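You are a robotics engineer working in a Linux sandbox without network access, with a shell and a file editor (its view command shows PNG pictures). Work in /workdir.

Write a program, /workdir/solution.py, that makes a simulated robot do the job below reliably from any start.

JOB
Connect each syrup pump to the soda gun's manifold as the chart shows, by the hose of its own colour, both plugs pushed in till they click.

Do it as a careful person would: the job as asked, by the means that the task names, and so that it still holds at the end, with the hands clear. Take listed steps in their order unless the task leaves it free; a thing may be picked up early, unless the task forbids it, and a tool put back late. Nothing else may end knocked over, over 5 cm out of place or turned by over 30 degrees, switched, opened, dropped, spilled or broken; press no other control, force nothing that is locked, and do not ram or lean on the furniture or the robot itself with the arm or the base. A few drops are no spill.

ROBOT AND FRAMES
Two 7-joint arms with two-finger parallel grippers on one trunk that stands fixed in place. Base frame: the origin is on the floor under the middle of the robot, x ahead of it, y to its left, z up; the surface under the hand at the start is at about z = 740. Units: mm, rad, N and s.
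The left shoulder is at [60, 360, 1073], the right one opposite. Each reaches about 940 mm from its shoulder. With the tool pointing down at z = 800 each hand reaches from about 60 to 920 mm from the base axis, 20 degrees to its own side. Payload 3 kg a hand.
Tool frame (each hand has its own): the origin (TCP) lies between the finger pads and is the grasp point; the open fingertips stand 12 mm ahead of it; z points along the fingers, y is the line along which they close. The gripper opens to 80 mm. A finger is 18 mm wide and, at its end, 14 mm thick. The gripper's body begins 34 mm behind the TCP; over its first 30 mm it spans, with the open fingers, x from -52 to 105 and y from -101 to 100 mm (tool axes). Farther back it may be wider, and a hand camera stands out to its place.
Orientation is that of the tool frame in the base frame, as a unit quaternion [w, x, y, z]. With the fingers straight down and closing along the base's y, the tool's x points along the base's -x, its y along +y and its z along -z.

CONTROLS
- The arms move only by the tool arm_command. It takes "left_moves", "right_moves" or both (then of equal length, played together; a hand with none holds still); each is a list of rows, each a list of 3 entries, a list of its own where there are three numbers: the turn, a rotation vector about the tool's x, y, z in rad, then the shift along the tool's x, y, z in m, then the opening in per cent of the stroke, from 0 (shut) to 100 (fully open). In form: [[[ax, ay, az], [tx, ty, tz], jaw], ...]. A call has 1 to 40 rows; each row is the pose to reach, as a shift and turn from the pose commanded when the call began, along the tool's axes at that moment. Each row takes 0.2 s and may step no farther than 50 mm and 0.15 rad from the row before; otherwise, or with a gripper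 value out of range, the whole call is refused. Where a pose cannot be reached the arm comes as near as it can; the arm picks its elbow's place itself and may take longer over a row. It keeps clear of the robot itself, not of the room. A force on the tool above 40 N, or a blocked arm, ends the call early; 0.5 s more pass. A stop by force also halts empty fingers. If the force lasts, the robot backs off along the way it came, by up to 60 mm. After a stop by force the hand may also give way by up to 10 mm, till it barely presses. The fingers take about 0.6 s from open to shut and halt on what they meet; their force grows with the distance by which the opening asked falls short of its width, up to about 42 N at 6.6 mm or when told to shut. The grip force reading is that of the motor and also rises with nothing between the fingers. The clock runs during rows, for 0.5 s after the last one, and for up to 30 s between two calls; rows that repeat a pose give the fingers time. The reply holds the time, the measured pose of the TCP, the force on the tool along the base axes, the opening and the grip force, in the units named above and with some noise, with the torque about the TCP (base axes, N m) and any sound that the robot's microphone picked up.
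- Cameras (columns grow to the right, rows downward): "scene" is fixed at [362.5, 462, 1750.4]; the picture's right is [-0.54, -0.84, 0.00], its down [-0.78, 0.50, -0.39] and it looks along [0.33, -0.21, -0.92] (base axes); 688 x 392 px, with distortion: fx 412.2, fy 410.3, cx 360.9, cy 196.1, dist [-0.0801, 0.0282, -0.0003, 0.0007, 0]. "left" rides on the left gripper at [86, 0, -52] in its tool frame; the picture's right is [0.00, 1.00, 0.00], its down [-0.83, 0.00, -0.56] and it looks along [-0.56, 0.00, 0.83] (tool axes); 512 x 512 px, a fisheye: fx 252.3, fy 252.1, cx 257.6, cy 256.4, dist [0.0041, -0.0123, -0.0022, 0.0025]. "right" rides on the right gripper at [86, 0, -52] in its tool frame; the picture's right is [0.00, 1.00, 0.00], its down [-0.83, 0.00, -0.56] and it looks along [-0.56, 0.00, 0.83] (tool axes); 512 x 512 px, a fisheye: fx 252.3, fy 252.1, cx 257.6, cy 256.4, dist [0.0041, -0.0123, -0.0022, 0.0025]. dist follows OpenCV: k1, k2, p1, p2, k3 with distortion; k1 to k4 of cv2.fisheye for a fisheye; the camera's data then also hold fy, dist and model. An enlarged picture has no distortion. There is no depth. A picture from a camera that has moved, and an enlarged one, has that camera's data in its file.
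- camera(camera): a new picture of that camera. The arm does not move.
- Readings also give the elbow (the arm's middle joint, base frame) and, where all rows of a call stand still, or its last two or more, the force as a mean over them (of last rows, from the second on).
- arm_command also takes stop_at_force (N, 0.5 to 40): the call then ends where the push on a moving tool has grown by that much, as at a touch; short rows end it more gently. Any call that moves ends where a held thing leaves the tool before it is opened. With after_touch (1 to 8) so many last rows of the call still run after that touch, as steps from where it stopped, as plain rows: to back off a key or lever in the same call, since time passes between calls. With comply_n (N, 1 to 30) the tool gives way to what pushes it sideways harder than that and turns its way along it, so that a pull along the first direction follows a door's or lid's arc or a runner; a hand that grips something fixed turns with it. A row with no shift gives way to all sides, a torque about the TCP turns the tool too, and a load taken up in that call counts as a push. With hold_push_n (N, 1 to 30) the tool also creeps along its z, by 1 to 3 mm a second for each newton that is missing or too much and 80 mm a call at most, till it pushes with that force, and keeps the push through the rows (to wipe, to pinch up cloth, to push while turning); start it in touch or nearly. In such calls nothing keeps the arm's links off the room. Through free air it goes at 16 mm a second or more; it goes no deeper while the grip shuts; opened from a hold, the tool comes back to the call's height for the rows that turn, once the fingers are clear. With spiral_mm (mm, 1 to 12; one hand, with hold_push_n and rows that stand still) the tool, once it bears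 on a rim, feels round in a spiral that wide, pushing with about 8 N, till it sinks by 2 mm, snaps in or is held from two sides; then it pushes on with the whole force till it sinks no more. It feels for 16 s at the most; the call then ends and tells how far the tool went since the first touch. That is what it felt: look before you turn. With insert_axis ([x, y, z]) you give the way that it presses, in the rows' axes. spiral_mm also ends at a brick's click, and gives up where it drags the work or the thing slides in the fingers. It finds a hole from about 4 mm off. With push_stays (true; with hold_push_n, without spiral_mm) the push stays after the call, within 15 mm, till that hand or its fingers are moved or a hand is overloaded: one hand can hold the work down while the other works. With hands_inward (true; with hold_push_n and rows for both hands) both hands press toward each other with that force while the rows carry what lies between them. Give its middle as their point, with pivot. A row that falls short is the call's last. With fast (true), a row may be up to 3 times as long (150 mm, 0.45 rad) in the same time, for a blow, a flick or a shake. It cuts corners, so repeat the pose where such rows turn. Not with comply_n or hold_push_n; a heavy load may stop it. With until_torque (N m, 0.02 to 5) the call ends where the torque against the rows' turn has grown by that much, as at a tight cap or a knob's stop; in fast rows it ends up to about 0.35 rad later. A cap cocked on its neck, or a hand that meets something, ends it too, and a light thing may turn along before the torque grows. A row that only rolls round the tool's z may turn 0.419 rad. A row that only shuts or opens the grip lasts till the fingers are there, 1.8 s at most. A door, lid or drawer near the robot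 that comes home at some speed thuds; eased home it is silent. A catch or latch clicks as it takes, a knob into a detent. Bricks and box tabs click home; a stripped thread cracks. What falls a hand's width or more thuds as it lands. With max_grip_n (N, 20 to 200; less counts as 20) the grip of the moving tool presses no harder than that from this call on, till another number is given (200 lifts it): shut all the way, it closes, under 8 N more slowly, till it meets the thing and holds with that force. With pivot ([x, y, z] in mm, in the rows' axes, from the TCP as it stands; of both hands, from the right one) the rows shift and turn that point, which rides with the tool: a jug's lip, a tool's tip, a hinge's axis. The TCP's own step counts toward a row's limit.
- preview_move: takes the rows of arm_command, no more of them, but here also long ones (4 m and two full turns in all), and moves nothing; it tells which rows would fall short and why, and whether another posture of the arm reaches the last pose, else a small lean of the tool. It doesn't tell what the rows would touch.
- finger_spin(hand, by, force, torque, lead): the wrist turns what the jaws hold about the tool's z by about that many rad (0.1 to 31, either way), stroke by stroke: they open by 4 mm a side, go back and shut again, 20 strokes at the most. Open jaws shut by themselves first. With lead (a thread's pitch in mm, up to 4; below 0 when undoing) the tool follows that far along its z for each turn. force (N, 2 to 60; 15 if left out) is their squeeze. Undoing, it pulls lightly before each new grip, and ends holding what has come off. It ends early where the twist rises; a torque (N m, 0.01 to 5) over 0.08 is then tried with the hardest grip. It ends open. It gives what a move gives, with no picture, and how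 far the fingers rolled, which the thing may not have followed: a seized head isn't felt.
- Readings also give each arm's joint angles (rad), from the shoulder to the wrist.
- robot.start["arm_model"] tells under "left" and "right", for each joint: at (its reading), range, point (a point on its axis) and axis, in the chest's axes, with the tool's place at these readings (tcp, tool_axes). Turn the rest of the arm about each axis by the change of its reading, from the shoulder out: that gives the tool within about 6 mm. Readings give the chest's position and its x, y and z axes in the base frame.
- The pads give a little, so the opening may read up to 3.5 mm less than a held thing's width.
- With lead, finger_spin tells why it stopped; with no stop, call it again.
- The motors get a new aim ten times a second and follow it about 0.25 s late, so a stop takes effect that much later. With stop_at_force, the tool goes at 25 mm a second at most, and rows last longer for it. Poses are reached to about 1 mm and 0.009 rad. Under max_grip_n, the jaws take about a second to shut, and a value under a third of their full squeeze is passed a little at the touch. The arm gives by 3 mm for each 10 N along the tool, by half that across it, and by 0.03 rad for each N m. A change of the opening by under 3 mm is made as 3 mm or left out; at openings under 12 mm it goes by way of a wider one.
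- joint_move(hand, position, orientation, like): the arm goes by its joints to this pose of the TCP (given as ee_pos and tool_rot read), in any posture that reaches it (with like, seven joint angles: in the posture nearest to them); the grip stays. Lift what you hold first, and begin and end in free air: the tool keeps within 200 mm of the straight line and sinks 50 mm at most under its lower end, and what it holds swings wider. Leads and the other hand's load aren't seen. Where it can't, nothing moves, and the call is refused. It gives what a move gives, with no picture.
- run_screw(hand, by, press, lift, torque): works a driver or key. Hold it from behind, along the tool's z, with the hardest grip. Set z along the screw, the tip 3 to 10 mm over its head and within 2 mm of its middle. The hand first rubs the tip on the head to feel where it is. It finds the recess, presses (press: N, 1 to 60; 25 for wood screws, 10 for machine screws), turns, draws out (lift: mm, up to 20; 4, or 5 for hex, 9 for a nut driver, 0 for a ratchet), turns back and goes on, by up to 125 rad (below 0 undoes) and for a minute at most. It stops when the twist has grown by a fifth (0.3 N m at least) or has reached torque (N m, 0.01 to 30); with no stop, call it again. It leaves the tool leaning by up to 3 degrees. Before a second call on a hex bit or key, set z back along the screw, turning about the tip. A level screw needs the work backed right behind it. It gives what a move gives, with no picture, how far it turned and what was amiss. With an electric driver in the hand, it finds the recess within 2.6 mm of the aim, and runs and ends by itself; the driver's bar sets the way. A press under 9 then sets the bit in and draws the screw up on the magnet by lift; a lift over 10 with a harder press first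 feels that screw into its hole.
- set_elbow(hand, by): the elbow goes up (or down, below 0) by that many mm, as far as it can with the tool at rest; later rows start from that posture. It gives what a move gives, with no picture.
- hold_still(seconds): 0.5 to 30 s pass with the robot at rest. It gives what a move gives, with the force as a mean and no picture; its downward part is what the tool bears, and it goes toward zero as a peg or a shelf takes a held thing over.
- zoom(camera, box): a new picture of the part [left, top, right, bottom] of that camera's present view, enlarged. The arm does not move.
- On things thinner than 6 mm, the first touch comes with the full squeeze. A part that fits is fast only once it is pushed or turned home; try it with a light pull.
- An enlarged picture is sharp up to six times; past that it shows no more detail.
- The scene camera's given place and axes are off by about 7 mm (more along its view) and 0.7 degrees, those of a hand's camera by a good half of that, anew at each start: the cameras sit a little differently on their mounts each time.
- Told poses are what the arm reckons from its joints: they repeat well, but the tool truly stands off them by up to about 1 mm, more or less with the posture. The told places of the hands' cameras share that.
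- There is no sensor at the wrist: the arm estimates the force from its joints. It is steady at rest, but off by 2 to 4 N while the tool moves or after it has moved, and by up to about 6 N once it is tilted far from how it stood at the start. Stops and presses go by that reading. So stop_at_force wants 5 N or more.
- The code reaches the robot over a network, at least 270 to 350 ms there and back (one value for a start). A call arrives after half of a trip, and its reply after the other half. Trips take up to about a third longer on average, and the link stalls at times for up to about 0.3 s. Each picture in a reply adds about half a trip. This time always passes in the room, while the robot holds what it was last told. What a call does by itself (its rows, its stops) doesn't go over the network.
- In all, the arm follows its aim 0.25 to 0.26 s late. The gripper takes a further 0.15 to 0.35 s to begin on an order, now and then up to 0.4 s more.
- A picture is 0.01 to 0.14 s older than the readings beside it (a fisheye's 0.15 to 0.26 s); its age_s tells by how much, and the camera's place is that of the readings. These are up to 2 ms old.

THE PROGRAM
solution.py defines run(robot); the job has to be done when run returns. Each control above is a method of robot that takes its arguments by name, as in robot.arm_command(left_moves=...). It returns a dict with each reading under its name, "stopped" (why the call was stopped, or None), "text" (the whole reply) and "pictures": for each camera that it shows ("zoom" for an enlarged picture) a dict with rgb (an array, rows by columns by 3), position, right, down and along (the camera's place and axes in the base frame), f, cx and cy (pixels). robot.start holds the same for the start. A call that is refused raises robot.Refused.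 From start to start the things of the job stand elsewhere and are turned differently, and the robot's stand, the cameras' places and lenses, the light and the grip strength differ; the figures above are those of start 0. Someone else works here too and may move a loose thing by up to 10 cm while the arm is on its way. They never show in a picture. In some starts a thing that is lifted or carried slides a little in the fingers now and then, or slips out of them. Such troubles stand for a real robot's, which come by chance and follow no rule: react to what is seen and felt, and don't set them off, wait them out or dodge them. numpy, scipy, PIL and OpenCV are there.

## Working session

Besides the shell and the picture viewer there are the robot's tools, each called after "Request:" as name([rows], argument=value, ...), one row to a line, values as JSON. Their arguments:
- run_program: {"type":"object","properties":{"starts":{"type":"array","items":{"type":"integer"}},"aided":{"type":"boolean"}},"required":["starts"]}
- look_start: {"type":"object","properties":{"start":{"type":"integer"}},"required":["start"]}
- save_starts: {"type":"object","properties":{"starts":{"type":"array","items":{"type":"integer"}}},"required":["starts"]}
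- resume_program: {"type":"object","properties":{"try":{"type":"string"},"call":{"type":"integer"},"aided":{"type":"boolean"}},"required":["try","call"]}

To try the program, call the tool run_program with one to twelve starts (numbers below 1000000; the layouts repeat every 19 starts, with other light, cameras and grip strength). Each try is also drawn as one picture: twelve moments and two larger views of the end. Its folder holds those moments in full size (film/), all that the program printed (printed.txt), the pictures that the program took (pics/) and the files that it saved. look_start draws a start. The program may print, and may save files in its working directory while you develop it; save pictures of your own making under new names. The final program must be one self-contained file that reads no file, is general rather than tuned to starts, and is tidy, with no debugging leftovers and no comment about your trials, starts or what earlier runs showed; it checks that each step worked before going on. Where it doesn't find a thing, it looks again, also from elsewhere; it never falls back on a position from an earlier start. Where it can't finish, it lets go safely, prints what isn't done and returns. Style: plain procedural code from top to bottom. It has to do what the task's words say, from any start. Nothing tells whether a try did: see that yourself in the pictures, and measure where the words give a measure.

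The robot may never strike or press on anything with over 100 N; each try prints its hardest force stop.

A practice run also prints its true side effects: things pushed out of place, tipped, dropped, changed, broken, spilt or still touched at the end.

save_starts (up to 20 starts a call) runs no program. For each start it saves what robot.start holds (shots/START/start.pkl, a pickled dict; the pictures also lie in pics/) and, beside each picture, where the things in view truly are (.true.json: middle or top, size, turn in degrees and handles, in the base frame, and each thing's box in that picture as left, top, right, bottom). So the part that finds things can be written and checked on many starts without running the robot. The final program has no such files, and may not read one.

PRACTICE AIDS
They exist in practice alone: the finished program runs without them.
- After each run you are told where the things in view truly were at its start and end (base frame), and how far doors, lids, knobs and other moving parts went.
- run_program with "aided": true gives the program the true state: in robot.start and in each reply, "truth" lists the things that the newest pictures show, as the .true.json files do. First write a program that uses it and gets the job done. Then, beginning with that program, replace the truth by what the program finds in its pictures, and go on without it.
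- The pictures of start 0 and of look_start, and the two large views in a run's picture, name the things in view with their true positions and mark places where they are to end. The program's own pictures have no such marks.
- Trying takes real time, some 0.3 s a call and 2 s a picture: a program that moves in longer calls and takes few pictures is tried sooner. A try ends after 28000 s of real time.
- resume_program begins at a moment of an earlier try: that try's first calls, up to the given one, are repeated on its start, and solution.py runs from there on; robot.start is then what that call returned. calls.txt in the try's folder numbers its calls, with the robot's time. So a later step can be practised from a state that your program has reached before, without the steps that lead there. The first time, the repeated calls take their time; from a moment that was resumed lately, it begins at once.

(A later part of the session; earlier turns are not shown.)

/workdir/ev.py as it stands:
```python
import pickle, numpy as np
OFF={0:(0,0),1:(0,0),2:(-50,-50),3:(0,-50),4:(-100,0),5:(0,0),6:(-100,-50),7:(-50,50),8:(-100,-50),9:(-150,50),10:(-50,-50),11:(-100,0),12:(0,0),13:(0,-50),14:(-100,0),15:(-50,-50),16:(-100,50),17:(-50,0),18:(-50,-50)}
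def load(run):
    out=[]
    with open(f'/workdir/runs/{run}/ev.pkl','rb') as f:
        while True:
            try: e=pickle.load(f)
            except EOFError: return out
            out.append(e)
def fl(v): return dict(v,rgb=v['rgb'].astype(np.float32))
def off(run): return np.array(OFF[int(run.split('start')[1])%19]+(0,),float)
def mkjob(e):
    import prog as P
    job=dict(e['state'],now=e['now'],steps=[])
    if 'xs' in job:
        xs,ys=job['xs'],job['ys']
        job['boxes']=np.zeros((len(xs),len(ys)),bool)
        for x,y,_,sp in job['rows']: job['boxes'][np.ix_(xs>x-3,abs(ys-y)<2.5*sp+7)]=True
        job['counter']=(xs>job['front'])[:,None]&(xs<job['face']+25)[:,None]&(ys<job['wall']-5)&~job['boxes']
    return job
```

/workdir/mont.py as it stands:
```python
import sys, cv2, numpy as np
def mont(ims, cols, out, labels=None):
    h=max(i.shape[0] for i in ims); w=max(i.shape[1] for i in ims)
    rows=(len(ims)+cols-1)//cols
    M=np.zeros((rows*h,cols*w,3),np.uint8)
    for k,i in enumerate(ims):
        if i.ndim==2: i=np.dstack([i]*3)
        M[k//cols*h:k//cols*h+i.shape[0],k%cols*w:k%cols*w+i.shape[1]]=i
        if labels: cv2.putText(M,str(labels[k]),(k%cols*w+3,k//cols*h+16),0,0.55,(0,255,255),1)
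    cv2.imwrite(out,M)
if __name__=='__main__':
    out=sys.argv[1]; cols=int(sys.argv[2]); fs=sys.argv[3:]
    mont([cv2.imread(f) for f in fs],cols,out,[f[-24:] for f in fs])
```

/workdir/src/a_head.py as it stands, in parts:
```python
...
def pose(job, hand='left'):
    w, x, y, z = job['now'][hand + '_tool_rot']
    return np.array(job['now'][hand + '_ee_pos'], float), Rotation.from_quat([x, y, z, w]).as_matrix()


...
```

```bash
cd /workdir && cat > u7.py <<'E'
import sys; from ev import *; import prog as P, cv2, glob, os
# gather pre-push in-hand views
out=[]
for run in sorted(os.listdir('runs')):
    if int(run[:3])<10 or not os.path.exists(f'runs/{run}/ev.pkl'): continue
    for e in load(run):
        if e['kind']=='view' and (e['who'][-1]=='<lambda>' or 'in_hand' in ''.join(e['who'])):
            job=mkjob(e); at,ax=P.pose(job)
            T=[t for t in e['truth'] or [] if t['name'].endswith('plug') and np.linalg.norm(np.array(t['centre'])-at)<25]
            e['T']=T; e['truth']=None; e['run']=run; out.append(e)
pickle.dump(out,open('inhand.pkl','wb')); print(len(out))
E
python3 u7.py; python3 - <<'E'
from ev import *; import prog as P, cv2
from mont import mont
D=pickle.load(open('inhand.pkl','rb'))
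ims=[];lab=[]
for k in list(range(0,len(D),5))[:17]+[i for i,e in enumerate(D) if e['run']=='011_start14' and e['n']==283]:
    e=D[k]; job=mkjob(e); at,ax=P.pose(job)
    ims.append(cv2.resize(e['view']['rgb'][240:390,190:330,::-1],None,fx=2.4,fy=2.4,interpolation=cv2.INTER_CUBIC)); lab.append(f"{k} "+(str(np.round(np.array(e['T'][0]['centre'])-at,0)) if e['T'] else ''))
mont(ims,6,'v/a.png',lab); print(D[0]['T'])
E
```

```text
94
[{'name': 'green hose plug', 'centre': [742.0, 45.0, 790.0], 'size': [17.0, 17.0, 52.0], 'yaw': -91.0, 'tilt': 90, 'foot_top_z': [782.0, 798.0]}]
```

View /workdir/v/a.png

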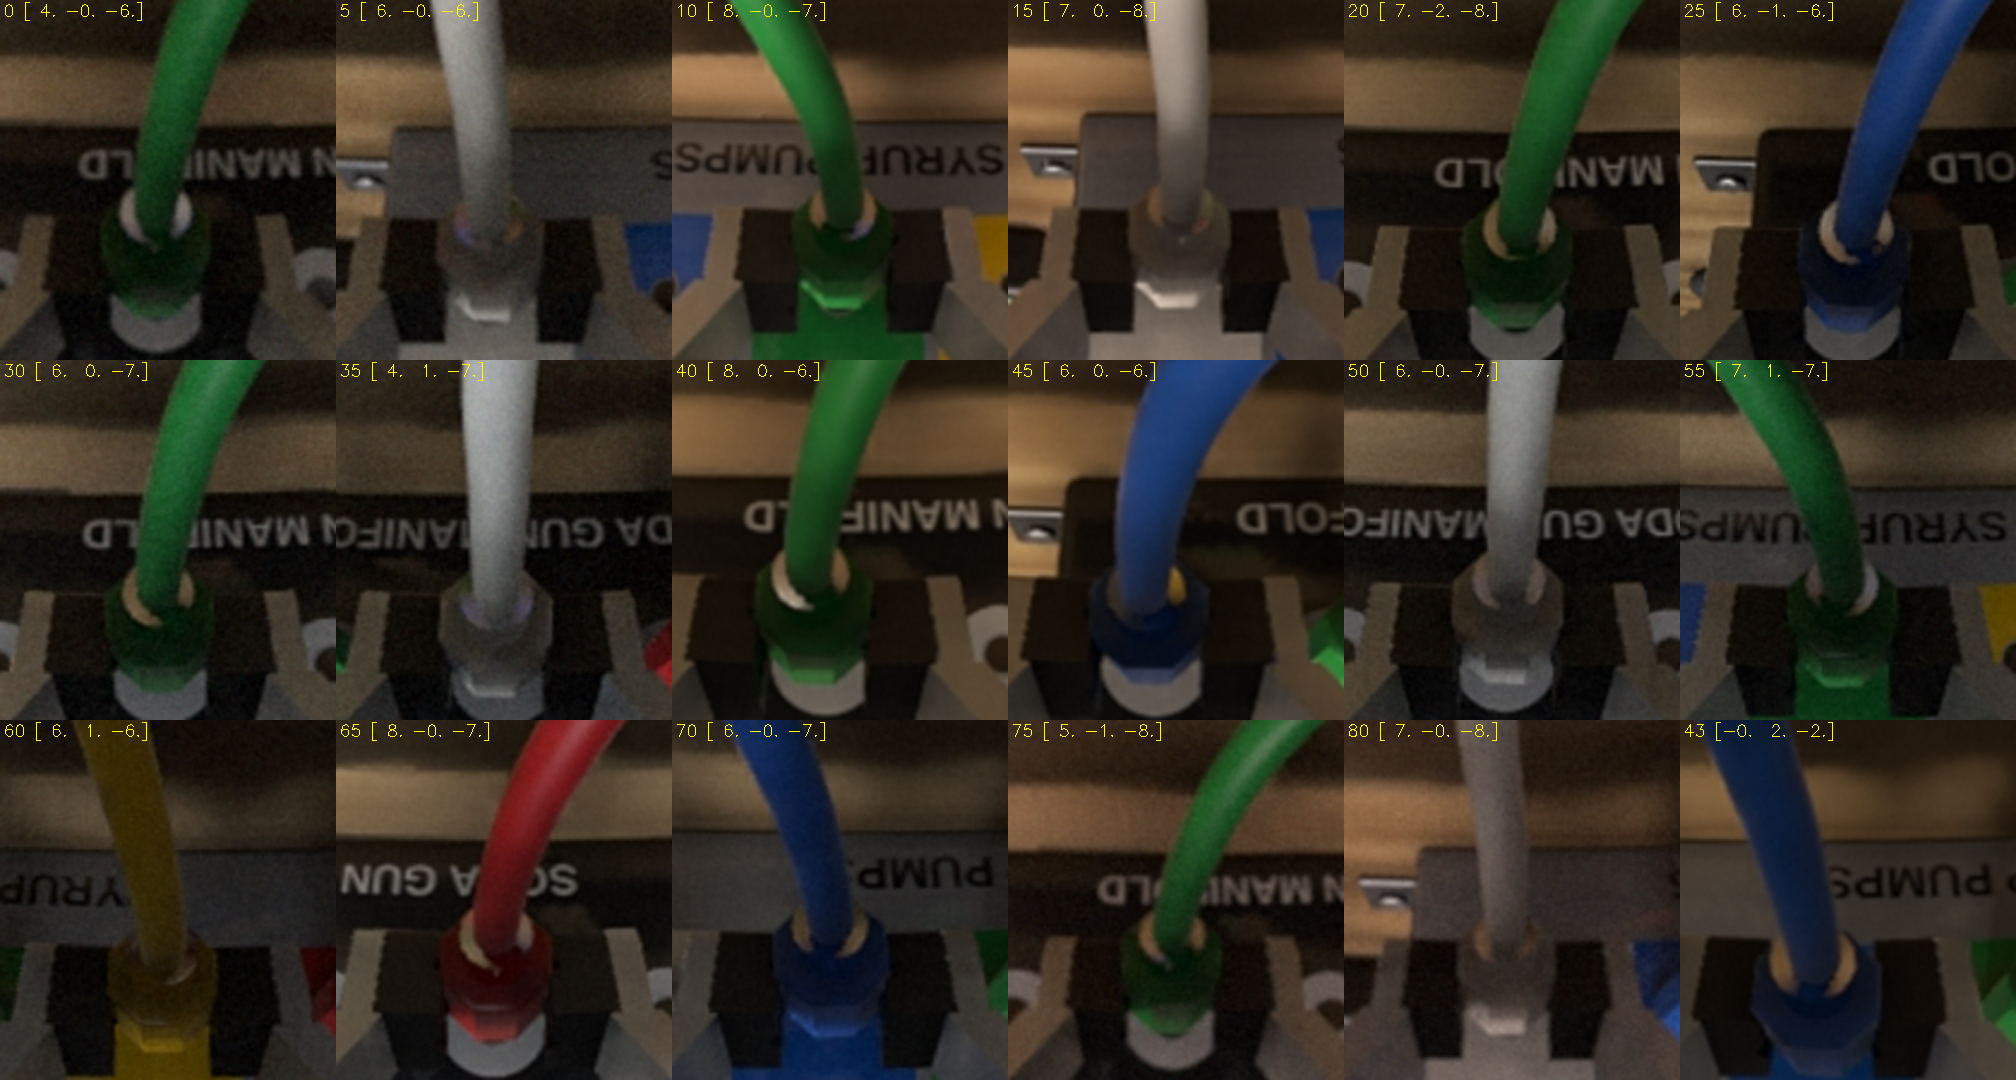

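```bash
cd /workdir && for r in 010_start3 011_start{0,1,2,4,6,9,10,14,18}; do echo -n "$r "; grep -B1 "^   push True" runs/$r/log.txt | grep -o "arm_c \[[0-9]*\]" | sort | uniq -c | tr '\n' ' '; echo; done; grep -h "arm_c \[6\] .* o 1[56]" runs/01*/log.txt | cut -c1-420 | head -5; grep -rh -i "spiral\|felt" runs/00[2-9]*/printed.txt runs/00[2-9]*/log.txt 2>/dev/null | cut -c1-400 | head; grep -n -B9 -A3 "push True gap 5.0" runs/011_start10/log.txt | cut -c1-210
```

```text
010_start3      10 arm_c [28] 
011_start0      10 arm_c [28] 
011_start1      10 arm_c [28] 
011_start2       9 arm_c [28]       1 arm_c [36] 
011_start4      10 arm_c [28] 
011_start6       2 arm_c [28] 
011_start9       8 arm_c [28]       1 arm_c [36] 
011_start10       6 arm_c [28]       2 arm_c [36] 
011_start14      10 arm_c [28] 
011_start18      10 arm_c [28] 
   223 arm_c [6] t 494.9 [756.5, 96.0, 797.3] F [0.9, 1.2, -0.1] o 15.7 elb 174 ['the left tool went since the first touch: [5.0, 0.1, 0.7]', 'stopped in row 2 (left hand): it sank and bears again, or is held from two sides; the commanded pose is now the measured one']
   314 arm_c [6] t 708.6 [755.8, 376.6, 796.6] F [1.9, 2.1, 1.1] o 15.7 elb 330 ['the left tool went since the first touch: [5.0, 0.1, 0.6]', 'stopped in row 2 (left hand): it sank and bears again, or is held from two sides; the commanded pose is now the measured one']
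   405 arm_c [6] t 923.1 [758.4, 216.2, 796.6] F [1.2, 1.6, -0.3] o 15.7 elb 216 ['the left tool went since the first touch: [5.2, 0.2, 0.7]', 'stops so far: 1', 'stopped in row 2 (left hand): it sank and bears again, or is held from two sides; the commanded pose is now the measured one']
   212 arm_c [6] t 466.5 [655.4, 94.2, 797.3] F [-0.3, -1.0, 2.2] o 15.6 elb 169 ['the left tool went since the first touch: [5.1, 0.0, 0.6]', 'stopped in row 2 (left hand): it sank and bears again, or is held from two sides; the commanded pose is now the measured one']
   462 arm_c [6] t 999.1 [658.4, 95.6, 798.0] F [-1.1, 2.1, 1.2] o 15.5 elb 151 ['the left tool went since the first touch: [5.6, -0.2, 0.4]', 'stopped in row 2 (left hand): it sank and bears again, or is held from two sides; the commanded pose is now the measured one']
393-   367 arm_c [12] t 772.0 [707.8, 84.8, 795.8] F [-0.3, -0.3, -1.2] o 15.6 elb 168 ["stopped in row 13 (left hand): the force on the tool changed by as much as was asked; the commanded pose now lies on the 
394-   368 arm_c [28] t 774.2 [709.5, 84.7, 795.9] F [-1.2, -1.9, 0.8] o 15.6 elb 168 ["stopped in row 7 (left hand): the force on the tool changed by as much as was asked; the commanded pose now lies on the ro
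395-   369 arm_c [36] t 776.8 [713.5, 84.4, 796.1] F [4.7, -2.6, -0.5] o 15.6 elb 169 ["stopped in row 9 (left hand): the force on the tool changed by as much as was asked; the commanded pose now lies on the ro
396-   push False gap -1.5
397-   370 arm_c  t 778.8 [713.5, 84.4, 796.1] F [-1.3, -2.5, 0.9] o 23.5 elb 169 
398-   371 arm_c [8] t 780.5 [705.8, 83.4, 798.9] F [0.1, -2.9, 0.5] o 23.5 elb 168 
399-   372 arm_c  t 782.2 [705.5, 84.3, 798.6] F [-0.5, -1.2, 1.0] o 15.6 elb 168 
400-   374 arm_c [12] t 784.4 [705.5, 84.3, 798.7] F [0.3, -3.0, 0.7] o 15.6 elb 168 ["stopped in row 4 (left hand): the force on the tool changed by as much as was asked; the commanded pose now lies on the row
401-   375 arm_c [28] t 786.5 [707.1, 84.6, 798.6] F [-3.9, -1.6, 3.1] o 15.6 elb 169 ['heard: snap', "stopped in row 7 (left hand): the force on the tool changed by as much as was asked; the commanded pose now
402:   push True gap 5.0
403-   376 arm_c  t 788.6 [707.1, 84.6, 798.6] F [-0.5, -3.0, 1.0] o 23.5 elb 169 
404-   377 arm_c  t 790.4 [637.0, 85.5, 917.0] F [0.6, -4.0, 1.8] o 23.5 elb 199 
405-  => OK
```

```bash
cd /workdir && cat > u8.py <<'E'
import re,sys,ast,numpy as np
for run in sys.argv[1:]:
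    L=open(f'runs/{run}/log.txt').read().split('\n'); out=[]
    face=ast.literal_eval(re.search(r'ROWS (\[\[.*?\]\])',' '.join(L)).group(1)); face=(face[0][0]+face[1][0])/2
    for i,l in enumerate(L):
        if l.startswith('   push'):
            j=i-1; seq=[]
            while re.match(r'\s+\d+ arm_c \[(\d+)',L[j]):
                m=re.match(r'\s+\d+ arm_c \[(\d+).*? t \S+ \[(.*?),',L[j]); seq.insert(0,f"{m.group(1)}:{face-18-float(m.group(2)):.0f}"+('*' if 'snap' in L[j] else '')+('!' if 'its limit' in L[j] else '')); j-=1
            out.append(','.join(seq))
    print(run[4:],' '.join(out))
E
python3 u8.py 010_start3 011_start{0,1,2,4,6,9,10,14,18}
```

```text
start3 12:2,28:-3* 12:5,28:0* 12:9,28:-2* 12:4,28:-1* 12:3,28:-3* 12:4,28:-2* 12:2,28:-3* 12:5,28:-0* 12:5,28:-0* 12:-1,28:-5*
start0 12:7,28:2* 12:5,28:-0* 12:6,28:1* 12:5,28:-0* 12:5,28:-1* 12:7,28:2* 12:6,28:1* 12:7,28:2* 12:5,28:0* 12:4,28:-1*
start1 12:12,6:5,28:0* 12:6,28:1* 12:5,28:0* 12:5,28:-1* 12:12,6:6,28:1* 12:5,28:-1* 12:4,28:-1* 12:6,28:1* 12:5,28:-0* 12:10,6:3,28:-2*
start2 12:6,28:0* 12:3,28:-2* 12:4,28:-2* 12:7,28:2* 12:6,28:5,36:3 12:5,28:3,36:-0* 12:7,28:1* 12:5,28:1* 12:5,28:-1* 12:5,28:-0* 12:5,28:-0*
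start4 12:6,28:0* 12:10,28:-2* 12:11,6:3,28:-1* 12:7,28:2* 12:6,28:1* 12:4,28:-2* 12:3,28:-2* 12:6,28:1* 12:6,28:1* 12:2,28:-3*
start6 12:6,28:1* 12:4,28:-2*
start9 12:4,28:-1* 12:3,28:-2* 12:6,28:1* 12:4,28:-1* 12:4,28:-1* 12:4,28:-1* 12:5,28:-0* 12:6,28:-0* 12:7,28:5,36:-3*
start10 12:5,28:0* 12:9,28:6,36:2* 12:7,28:2* 12:5,28:0* 12:9,28:5,36:3* 12:4,28:3,36:-1 12:7,28:5* 12:7,28:2* 12:6,28:-0*
start14 12:7,28:1* 12:13,6:5,28:0* 12:4,28:-1* 12:4,28:-0* 12:7,28:7,36:-2! 12:8,28:2* 12:6,28:-1* 12:2,28:-4* 12:5,28:0* 12:3,28:-2* 12:1,28:-3*
start18 12:3,28:-2* 12:8,28:3,36:3 12:4,28:2,36:1 12:5,28:0* 12:3,28:-2* 12:3,28:-2* 12:2,28:-2* 12:4,28:-1* 12:1,28:-4* 12:3,28:-2* 12:3,28:-2* 12:1,28:-4*
```

```bash
cd /workdir && for r in 18 2; do n=$(grep -n "push False" runs/011_start$r/log.txt | head -1 | cut -d: -f1); sed -n "$((n-12)),$((n+16))p" runs/011_start$r/log.txt | sed -E 's/\["stopped in (row [0-9]+).*/\1/; s/, "stopped in (row [0-9]+).*/ \1/' | cut -c1-170; echo; done; python3 - <<'E'
from ev import *; import prog as P
D=pickle.load(open('inhand.pkl','rb'))
for e in D:
    if e['run'] in('011_start18','011_start2'):
        job=mkjob(e); at,ax=P.pose(job); t=e['T'][0] if e['T'] else None
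        if t: print(e['run'][4:],e['n'],t['name'][:5],np.round(t['centre']-off(e['run'])),np.round(np.array(t['centre'])-at,1),t['yaw'],t['tilt'],t['foot_top_z'])
E
```

```text
STEP 13 connect w0(262,453,95,0.86) []
   243 joint  t 498.2 [465.6, 372.2, 929.8] F [2.0, 0.0, 0.0] o 79.6 elb 173 
   244 arm_c  t 500.0 [465.8, 448.9, 834.7] F [1.8, -0.9, 0.2] o 25.5 elb 213 
   hover w0(261,450,96,0.79) [0.8, -2.5, 0.0]
   246 arm_c [12] t 503.7 [467.3, 446.9, 774.7] F [1.2, 0.0, 0.7] o 25.5 elb 212 
   247 arm_c [8] t 506.3 [467.5, 446.1, 754.8] F [1.0, 0.3, 0.1] o 25.5 elb 214 
   248 arm_c  t 507.7 [467.5, 446.2, 754.8] F [1.1, 0.3, 0.3] o 16.0 elb 214 
   offset [-1.5, 0.0, 7.7]
   249 arm_c  t 513.3 [683.8, 281.8, 795.9] F [0.4, -2.6, -0.9] o 16.0 elb 253 
   251 arm_c [12] t 517.0 [701.2, 281.0, 797.0] F [1.8, -0.4, -0.3] o 16.0 elb 208 row 12
   252 arm_c [28] t 519.5 [706.1, 281.1, 796.6] F [-1.6, 0.8, 0.6] o 16.0 elb 188 row 8
   253 arm_c [36] t 521.8 [706.2, 281.0, 796.5] F [-2.1, 1.6, 1.4] o 15.6 elb 187 row 7
   push False gap 2.8
   254 arm_c  t 523.8 [706.3, 281.0, 796.5] F [2.3, 0.5, 0.3] o 23.8 elb 187 
   255 arm_c [8] t 525.1 [705.4, 282.3, 796.4] F [1.8, -1.4, -0.7] o 23.8 elb 184 
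   256 arm_c  t 526.7 [705.0, 281.5, 796.7] F [1.1, -3.3, -1.1] o 15.6 elb 184 
   258 arm_c [12] t 528.6 [705.3, 281.6, 796.9] F [1.4, -1.1, -1.0] o 15.6 elb 184 row 3
   259 arm_c [28] t 530.7 [707.1, 281.4, 797.2] F [2.1, -1.2, 0.4] o 15.6 elb 183 row 7
   260 arm_c [36] t 533.1 [708.2, 281.5, 797.2] F [0.8, -2.9, 0.7] o 15.6 elb 183 row 8
   push False gap 1.3
   261 arm_c  t 535.0 [708.2, 281.5, 797.2] F [1.0, -0.7, -2.6] o 23.5 elb 183 
   262 arm_c [8] t 536.4 [704.3, 283.7, 796.2] F [3.1, -1.8, -1.4] o 23.5 elb 181 
   263 arm_c  t 538.0 [704.7, 281.3, 796.0] F [1.9, -4.2, -0.8] o 15.6 elb 181 
   265 arm_c [12] t 540.0 [704.7, 281.2, 796.1] F [2.1, -2.8, -0.8] o 15.6 elb 180 row 3
   266 arm_c [28] t 542.5 [709.1, 281.2, 796.1] F [0.7, -1.1, -1.0] o 15.6 elb 180 ['heard: snap' row 8
   push True gap 0.4
   267 arm_c  t 544.1 [709.1, 282.9, 796.0] F [2.6, -1.5, -2.0] o 23.8 elb 179 
   268 arm_c  t 546.0 [639.3, 283.7, 916.2] F [1.8, -0.7, -1.5] o 23.8 elb 199 
  => OK

STEP 16 connect w0(194,391,113,0.92) []
   309 joint  t 639.1 [537.6, 372.2, 930.7] F [1.5, -1.0, -1.7] o 79.9 elb 168 
   310 arm_c  t 641.2 [537.9, 388.1, 835.5] F [1.7, -1.3, 0.9] o 25.0 elb 161 
   hover w0(193,390,114,0.73) [0.1, -1.3, 0.0]
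   312 arm_c [12] t 645.0 [537.7, 386.2, 775.3] F [0.6, -1.1, 1.0] o 25.0 elb 156 
   313 arm_c [8] t 647.6 [537.9, 386.3, 756.0] F [0.5, -0.4, 0.2] o 25.0 elb 157 
   314 arm_c  t 649.3 [537.9, 386.2, 756.0] F [0.4, -0.5, 0.3] o 15.6 elb 157 
   offset [-1.1, -0.0, 8.1]
   315 arm_c  t 655.5 [687.1, 283.4, 795.5] F [-0.1, -4.0, 1.3] o 15.6 elb 298 
   317 arm_c [12] t 659.5 [705.5, 282.5, 796.1] F [0.3, -3.9, 1.7] o 15.6 elb 298 row 13
   318 arm_c [28] t 661.5 [707.0, 282.7, 796.1] F [-2.7, -4.2, 5.7] o 15.6 elb 299 row 6
   319 arm_c [36] t 663.9 [708.4, 282.7, 796.0] F [-4.6, -2.9, 3.6] o 15.6 elb 300 row 8
   push False gap 2.9
   320 arm_c  t 666.0 [708.4, 282.8, 796.0] F [-1.1, -2.0, 1.4] o 23.6 elb 300 
   321 arm_c [8] t 667.2 [707.2, 283.6, 796.1] F [-0.4, -3.0, 1.0] o 23.6 elb 299 
   322 arm_c  t 668.9 [707.0, 282.7, 796.0] F [0.3, -5.1, 0.5] o 15.6 elb 299 
   324 arm_c [12] t 670.9 [707.0, 282.7, 796.0] F [0.3, -5.3, 0.3] o 15.6 elb 299 row 3
   325 arm_c [28] t 673.1 [709.0, 282.7, 795.7] F [-1.3, -4.7, 0.9] o 15.8 elb 300 row 7
   326 arm_c [36] t 675.7 [712.0, 282.4, 795.9] F [-5.1, -2.6, 3.3] o 15.8 elb 300 ['heard: snap' row 9
   push True gap -0.4
   327 arm_c  t 677.6 [712.1, 282.4, 796.0] F [-1.1, -1.6, 1.5] o 23.8 elb 300 
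   328 arm_c  t 680.2 [643.5, 282.2, 915.0] F [1.5, 0.2, 0.7] o 23.8 elb 316 
  => OK
   329 arm_c  t 681.4 [619.4, 281.7, 929.1] F [1.1, -3.7, 1.4] o 23.8 elb 325 
   330 joint  t 684.4 [610.1, 371.0, 980.2] F [-1.0, -1.1, 0.5] o 23.8 elb 333 
   331 arm_c  t 686.4 [609.4, 372.8, 980.5] F [0.3, -1.3, -0.4] o 79.6 elb 334 
   333 arm_c  t 689.6 [610.0, 60.6, 980.2] F [1.0, 0.1, 0.7] o 79.6 elb 242 
SCENE y0(305,492,91,0.91) y1(298,-12,-89,0.85) b0(235,439,89,0.91) b1(281,-60,-101,0.85) w1(141,-107,-71,0.83) {}
STEP 17 connect w1(141,-107,-71,0.83) []

start18 214 white [740. 135. 791.] [ 5.8 -0.1 -7.1] -91.0 90 [783.0, 800.0]
start18 250 white [739. 333. 792.] [ 5.2  1.2 -3.9] -89.0 77 [778.0, 806.0]
start18 257 white [761. 332. 788.] [ 6.   0.5 -8.7] -91.0 94 [778.0, 799.0]
start18 264 white [764. 332. 789.] [ 9.3  0.7 -7. ] -90.0 92 [780.0, 798.0]
start18 282 green [742.  96. 791.] [ 6.5  0.1 -5.4] -90.0 90 [782.0, 799.0]
start18 300 green [742. 421. 790.] [ 7.2  0.8 -7.1] -89.0 90 [782.0, 799.0]
start18 318 red h [742. 509. 790.] [ 6.7  2.1 -7. ] -89.0 91 [781.0, 800.0]
start18 336 red h [742. 176. 791.] [ 6.8  0.3 -6.3] -90.0 90 [782.0, 799.0]
start18 354 blue  [740. 376. 790.] [ 4.3  0.9 -6.4] -89.0 90 [781.0, 798.0]
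start18 390 blue  [742.  56. 790.] [ 6.6  0.3 -6.4] -90.0 90 [782.0, 799.0]
start18 408 yello [741. 466. 791.] [ 5.6  1.  -5.9] -89.0 90 [782.0, 799.0]
start18 426 yello [740. 216. 789.] [ 4.6  0.4 -6.5] -90.0 90 [780.0, 797.0]
start2 172 green [745.  96. 789.] [ 6.3  0.  -7.6] -91.0 88 [780.0, 799.0]
start2 208 green [742. 422. 790.] [ 4.1  0.2 -6.3] -88.0 86 [778.0, 802.0]
start2 226 red h [742. 510. 791.] [ 4.1  1.4 -6. ] -89.0 86 [779.0, 802.0]
start2 280 red h [746. 176. 789.] [ 7.8 -0.4 -7.4] -90.0 90 [781.0, 798.0]
start2 316 white [743. 333. 788.] [ 5.9 -0.4 -7.5] -90.0 90 [780.0, 797.0]
start2 323 white [764. 332. 789.] [ 7.  -0.7 -7. ] -90.0 92 [780.0, 798.0]
start2 342 white [745. 136. 790.] [ 7.4  0.  -7.4] -90.0 90 [781.0, 799.0]
start2 360 blue  [745.  57. 789.] [ 6.4 -0.1 -7.2] -90.0 90 [780.0, 797.0]
start2 378 blue  [743. 378. 791.] [ 5.5 -0.1 -7.3] -89.0 90 [782.0, 800.0]
start2 396 yello [743. 467. 790.] [ 6.4  0.1 -7.2] -89.0 90 [781.0, 798.0]
start2 414 yello [744. 216. 789.] [ 5.5 -0.6 -8. ] -91.0 90 [781.0, 798.0]
```

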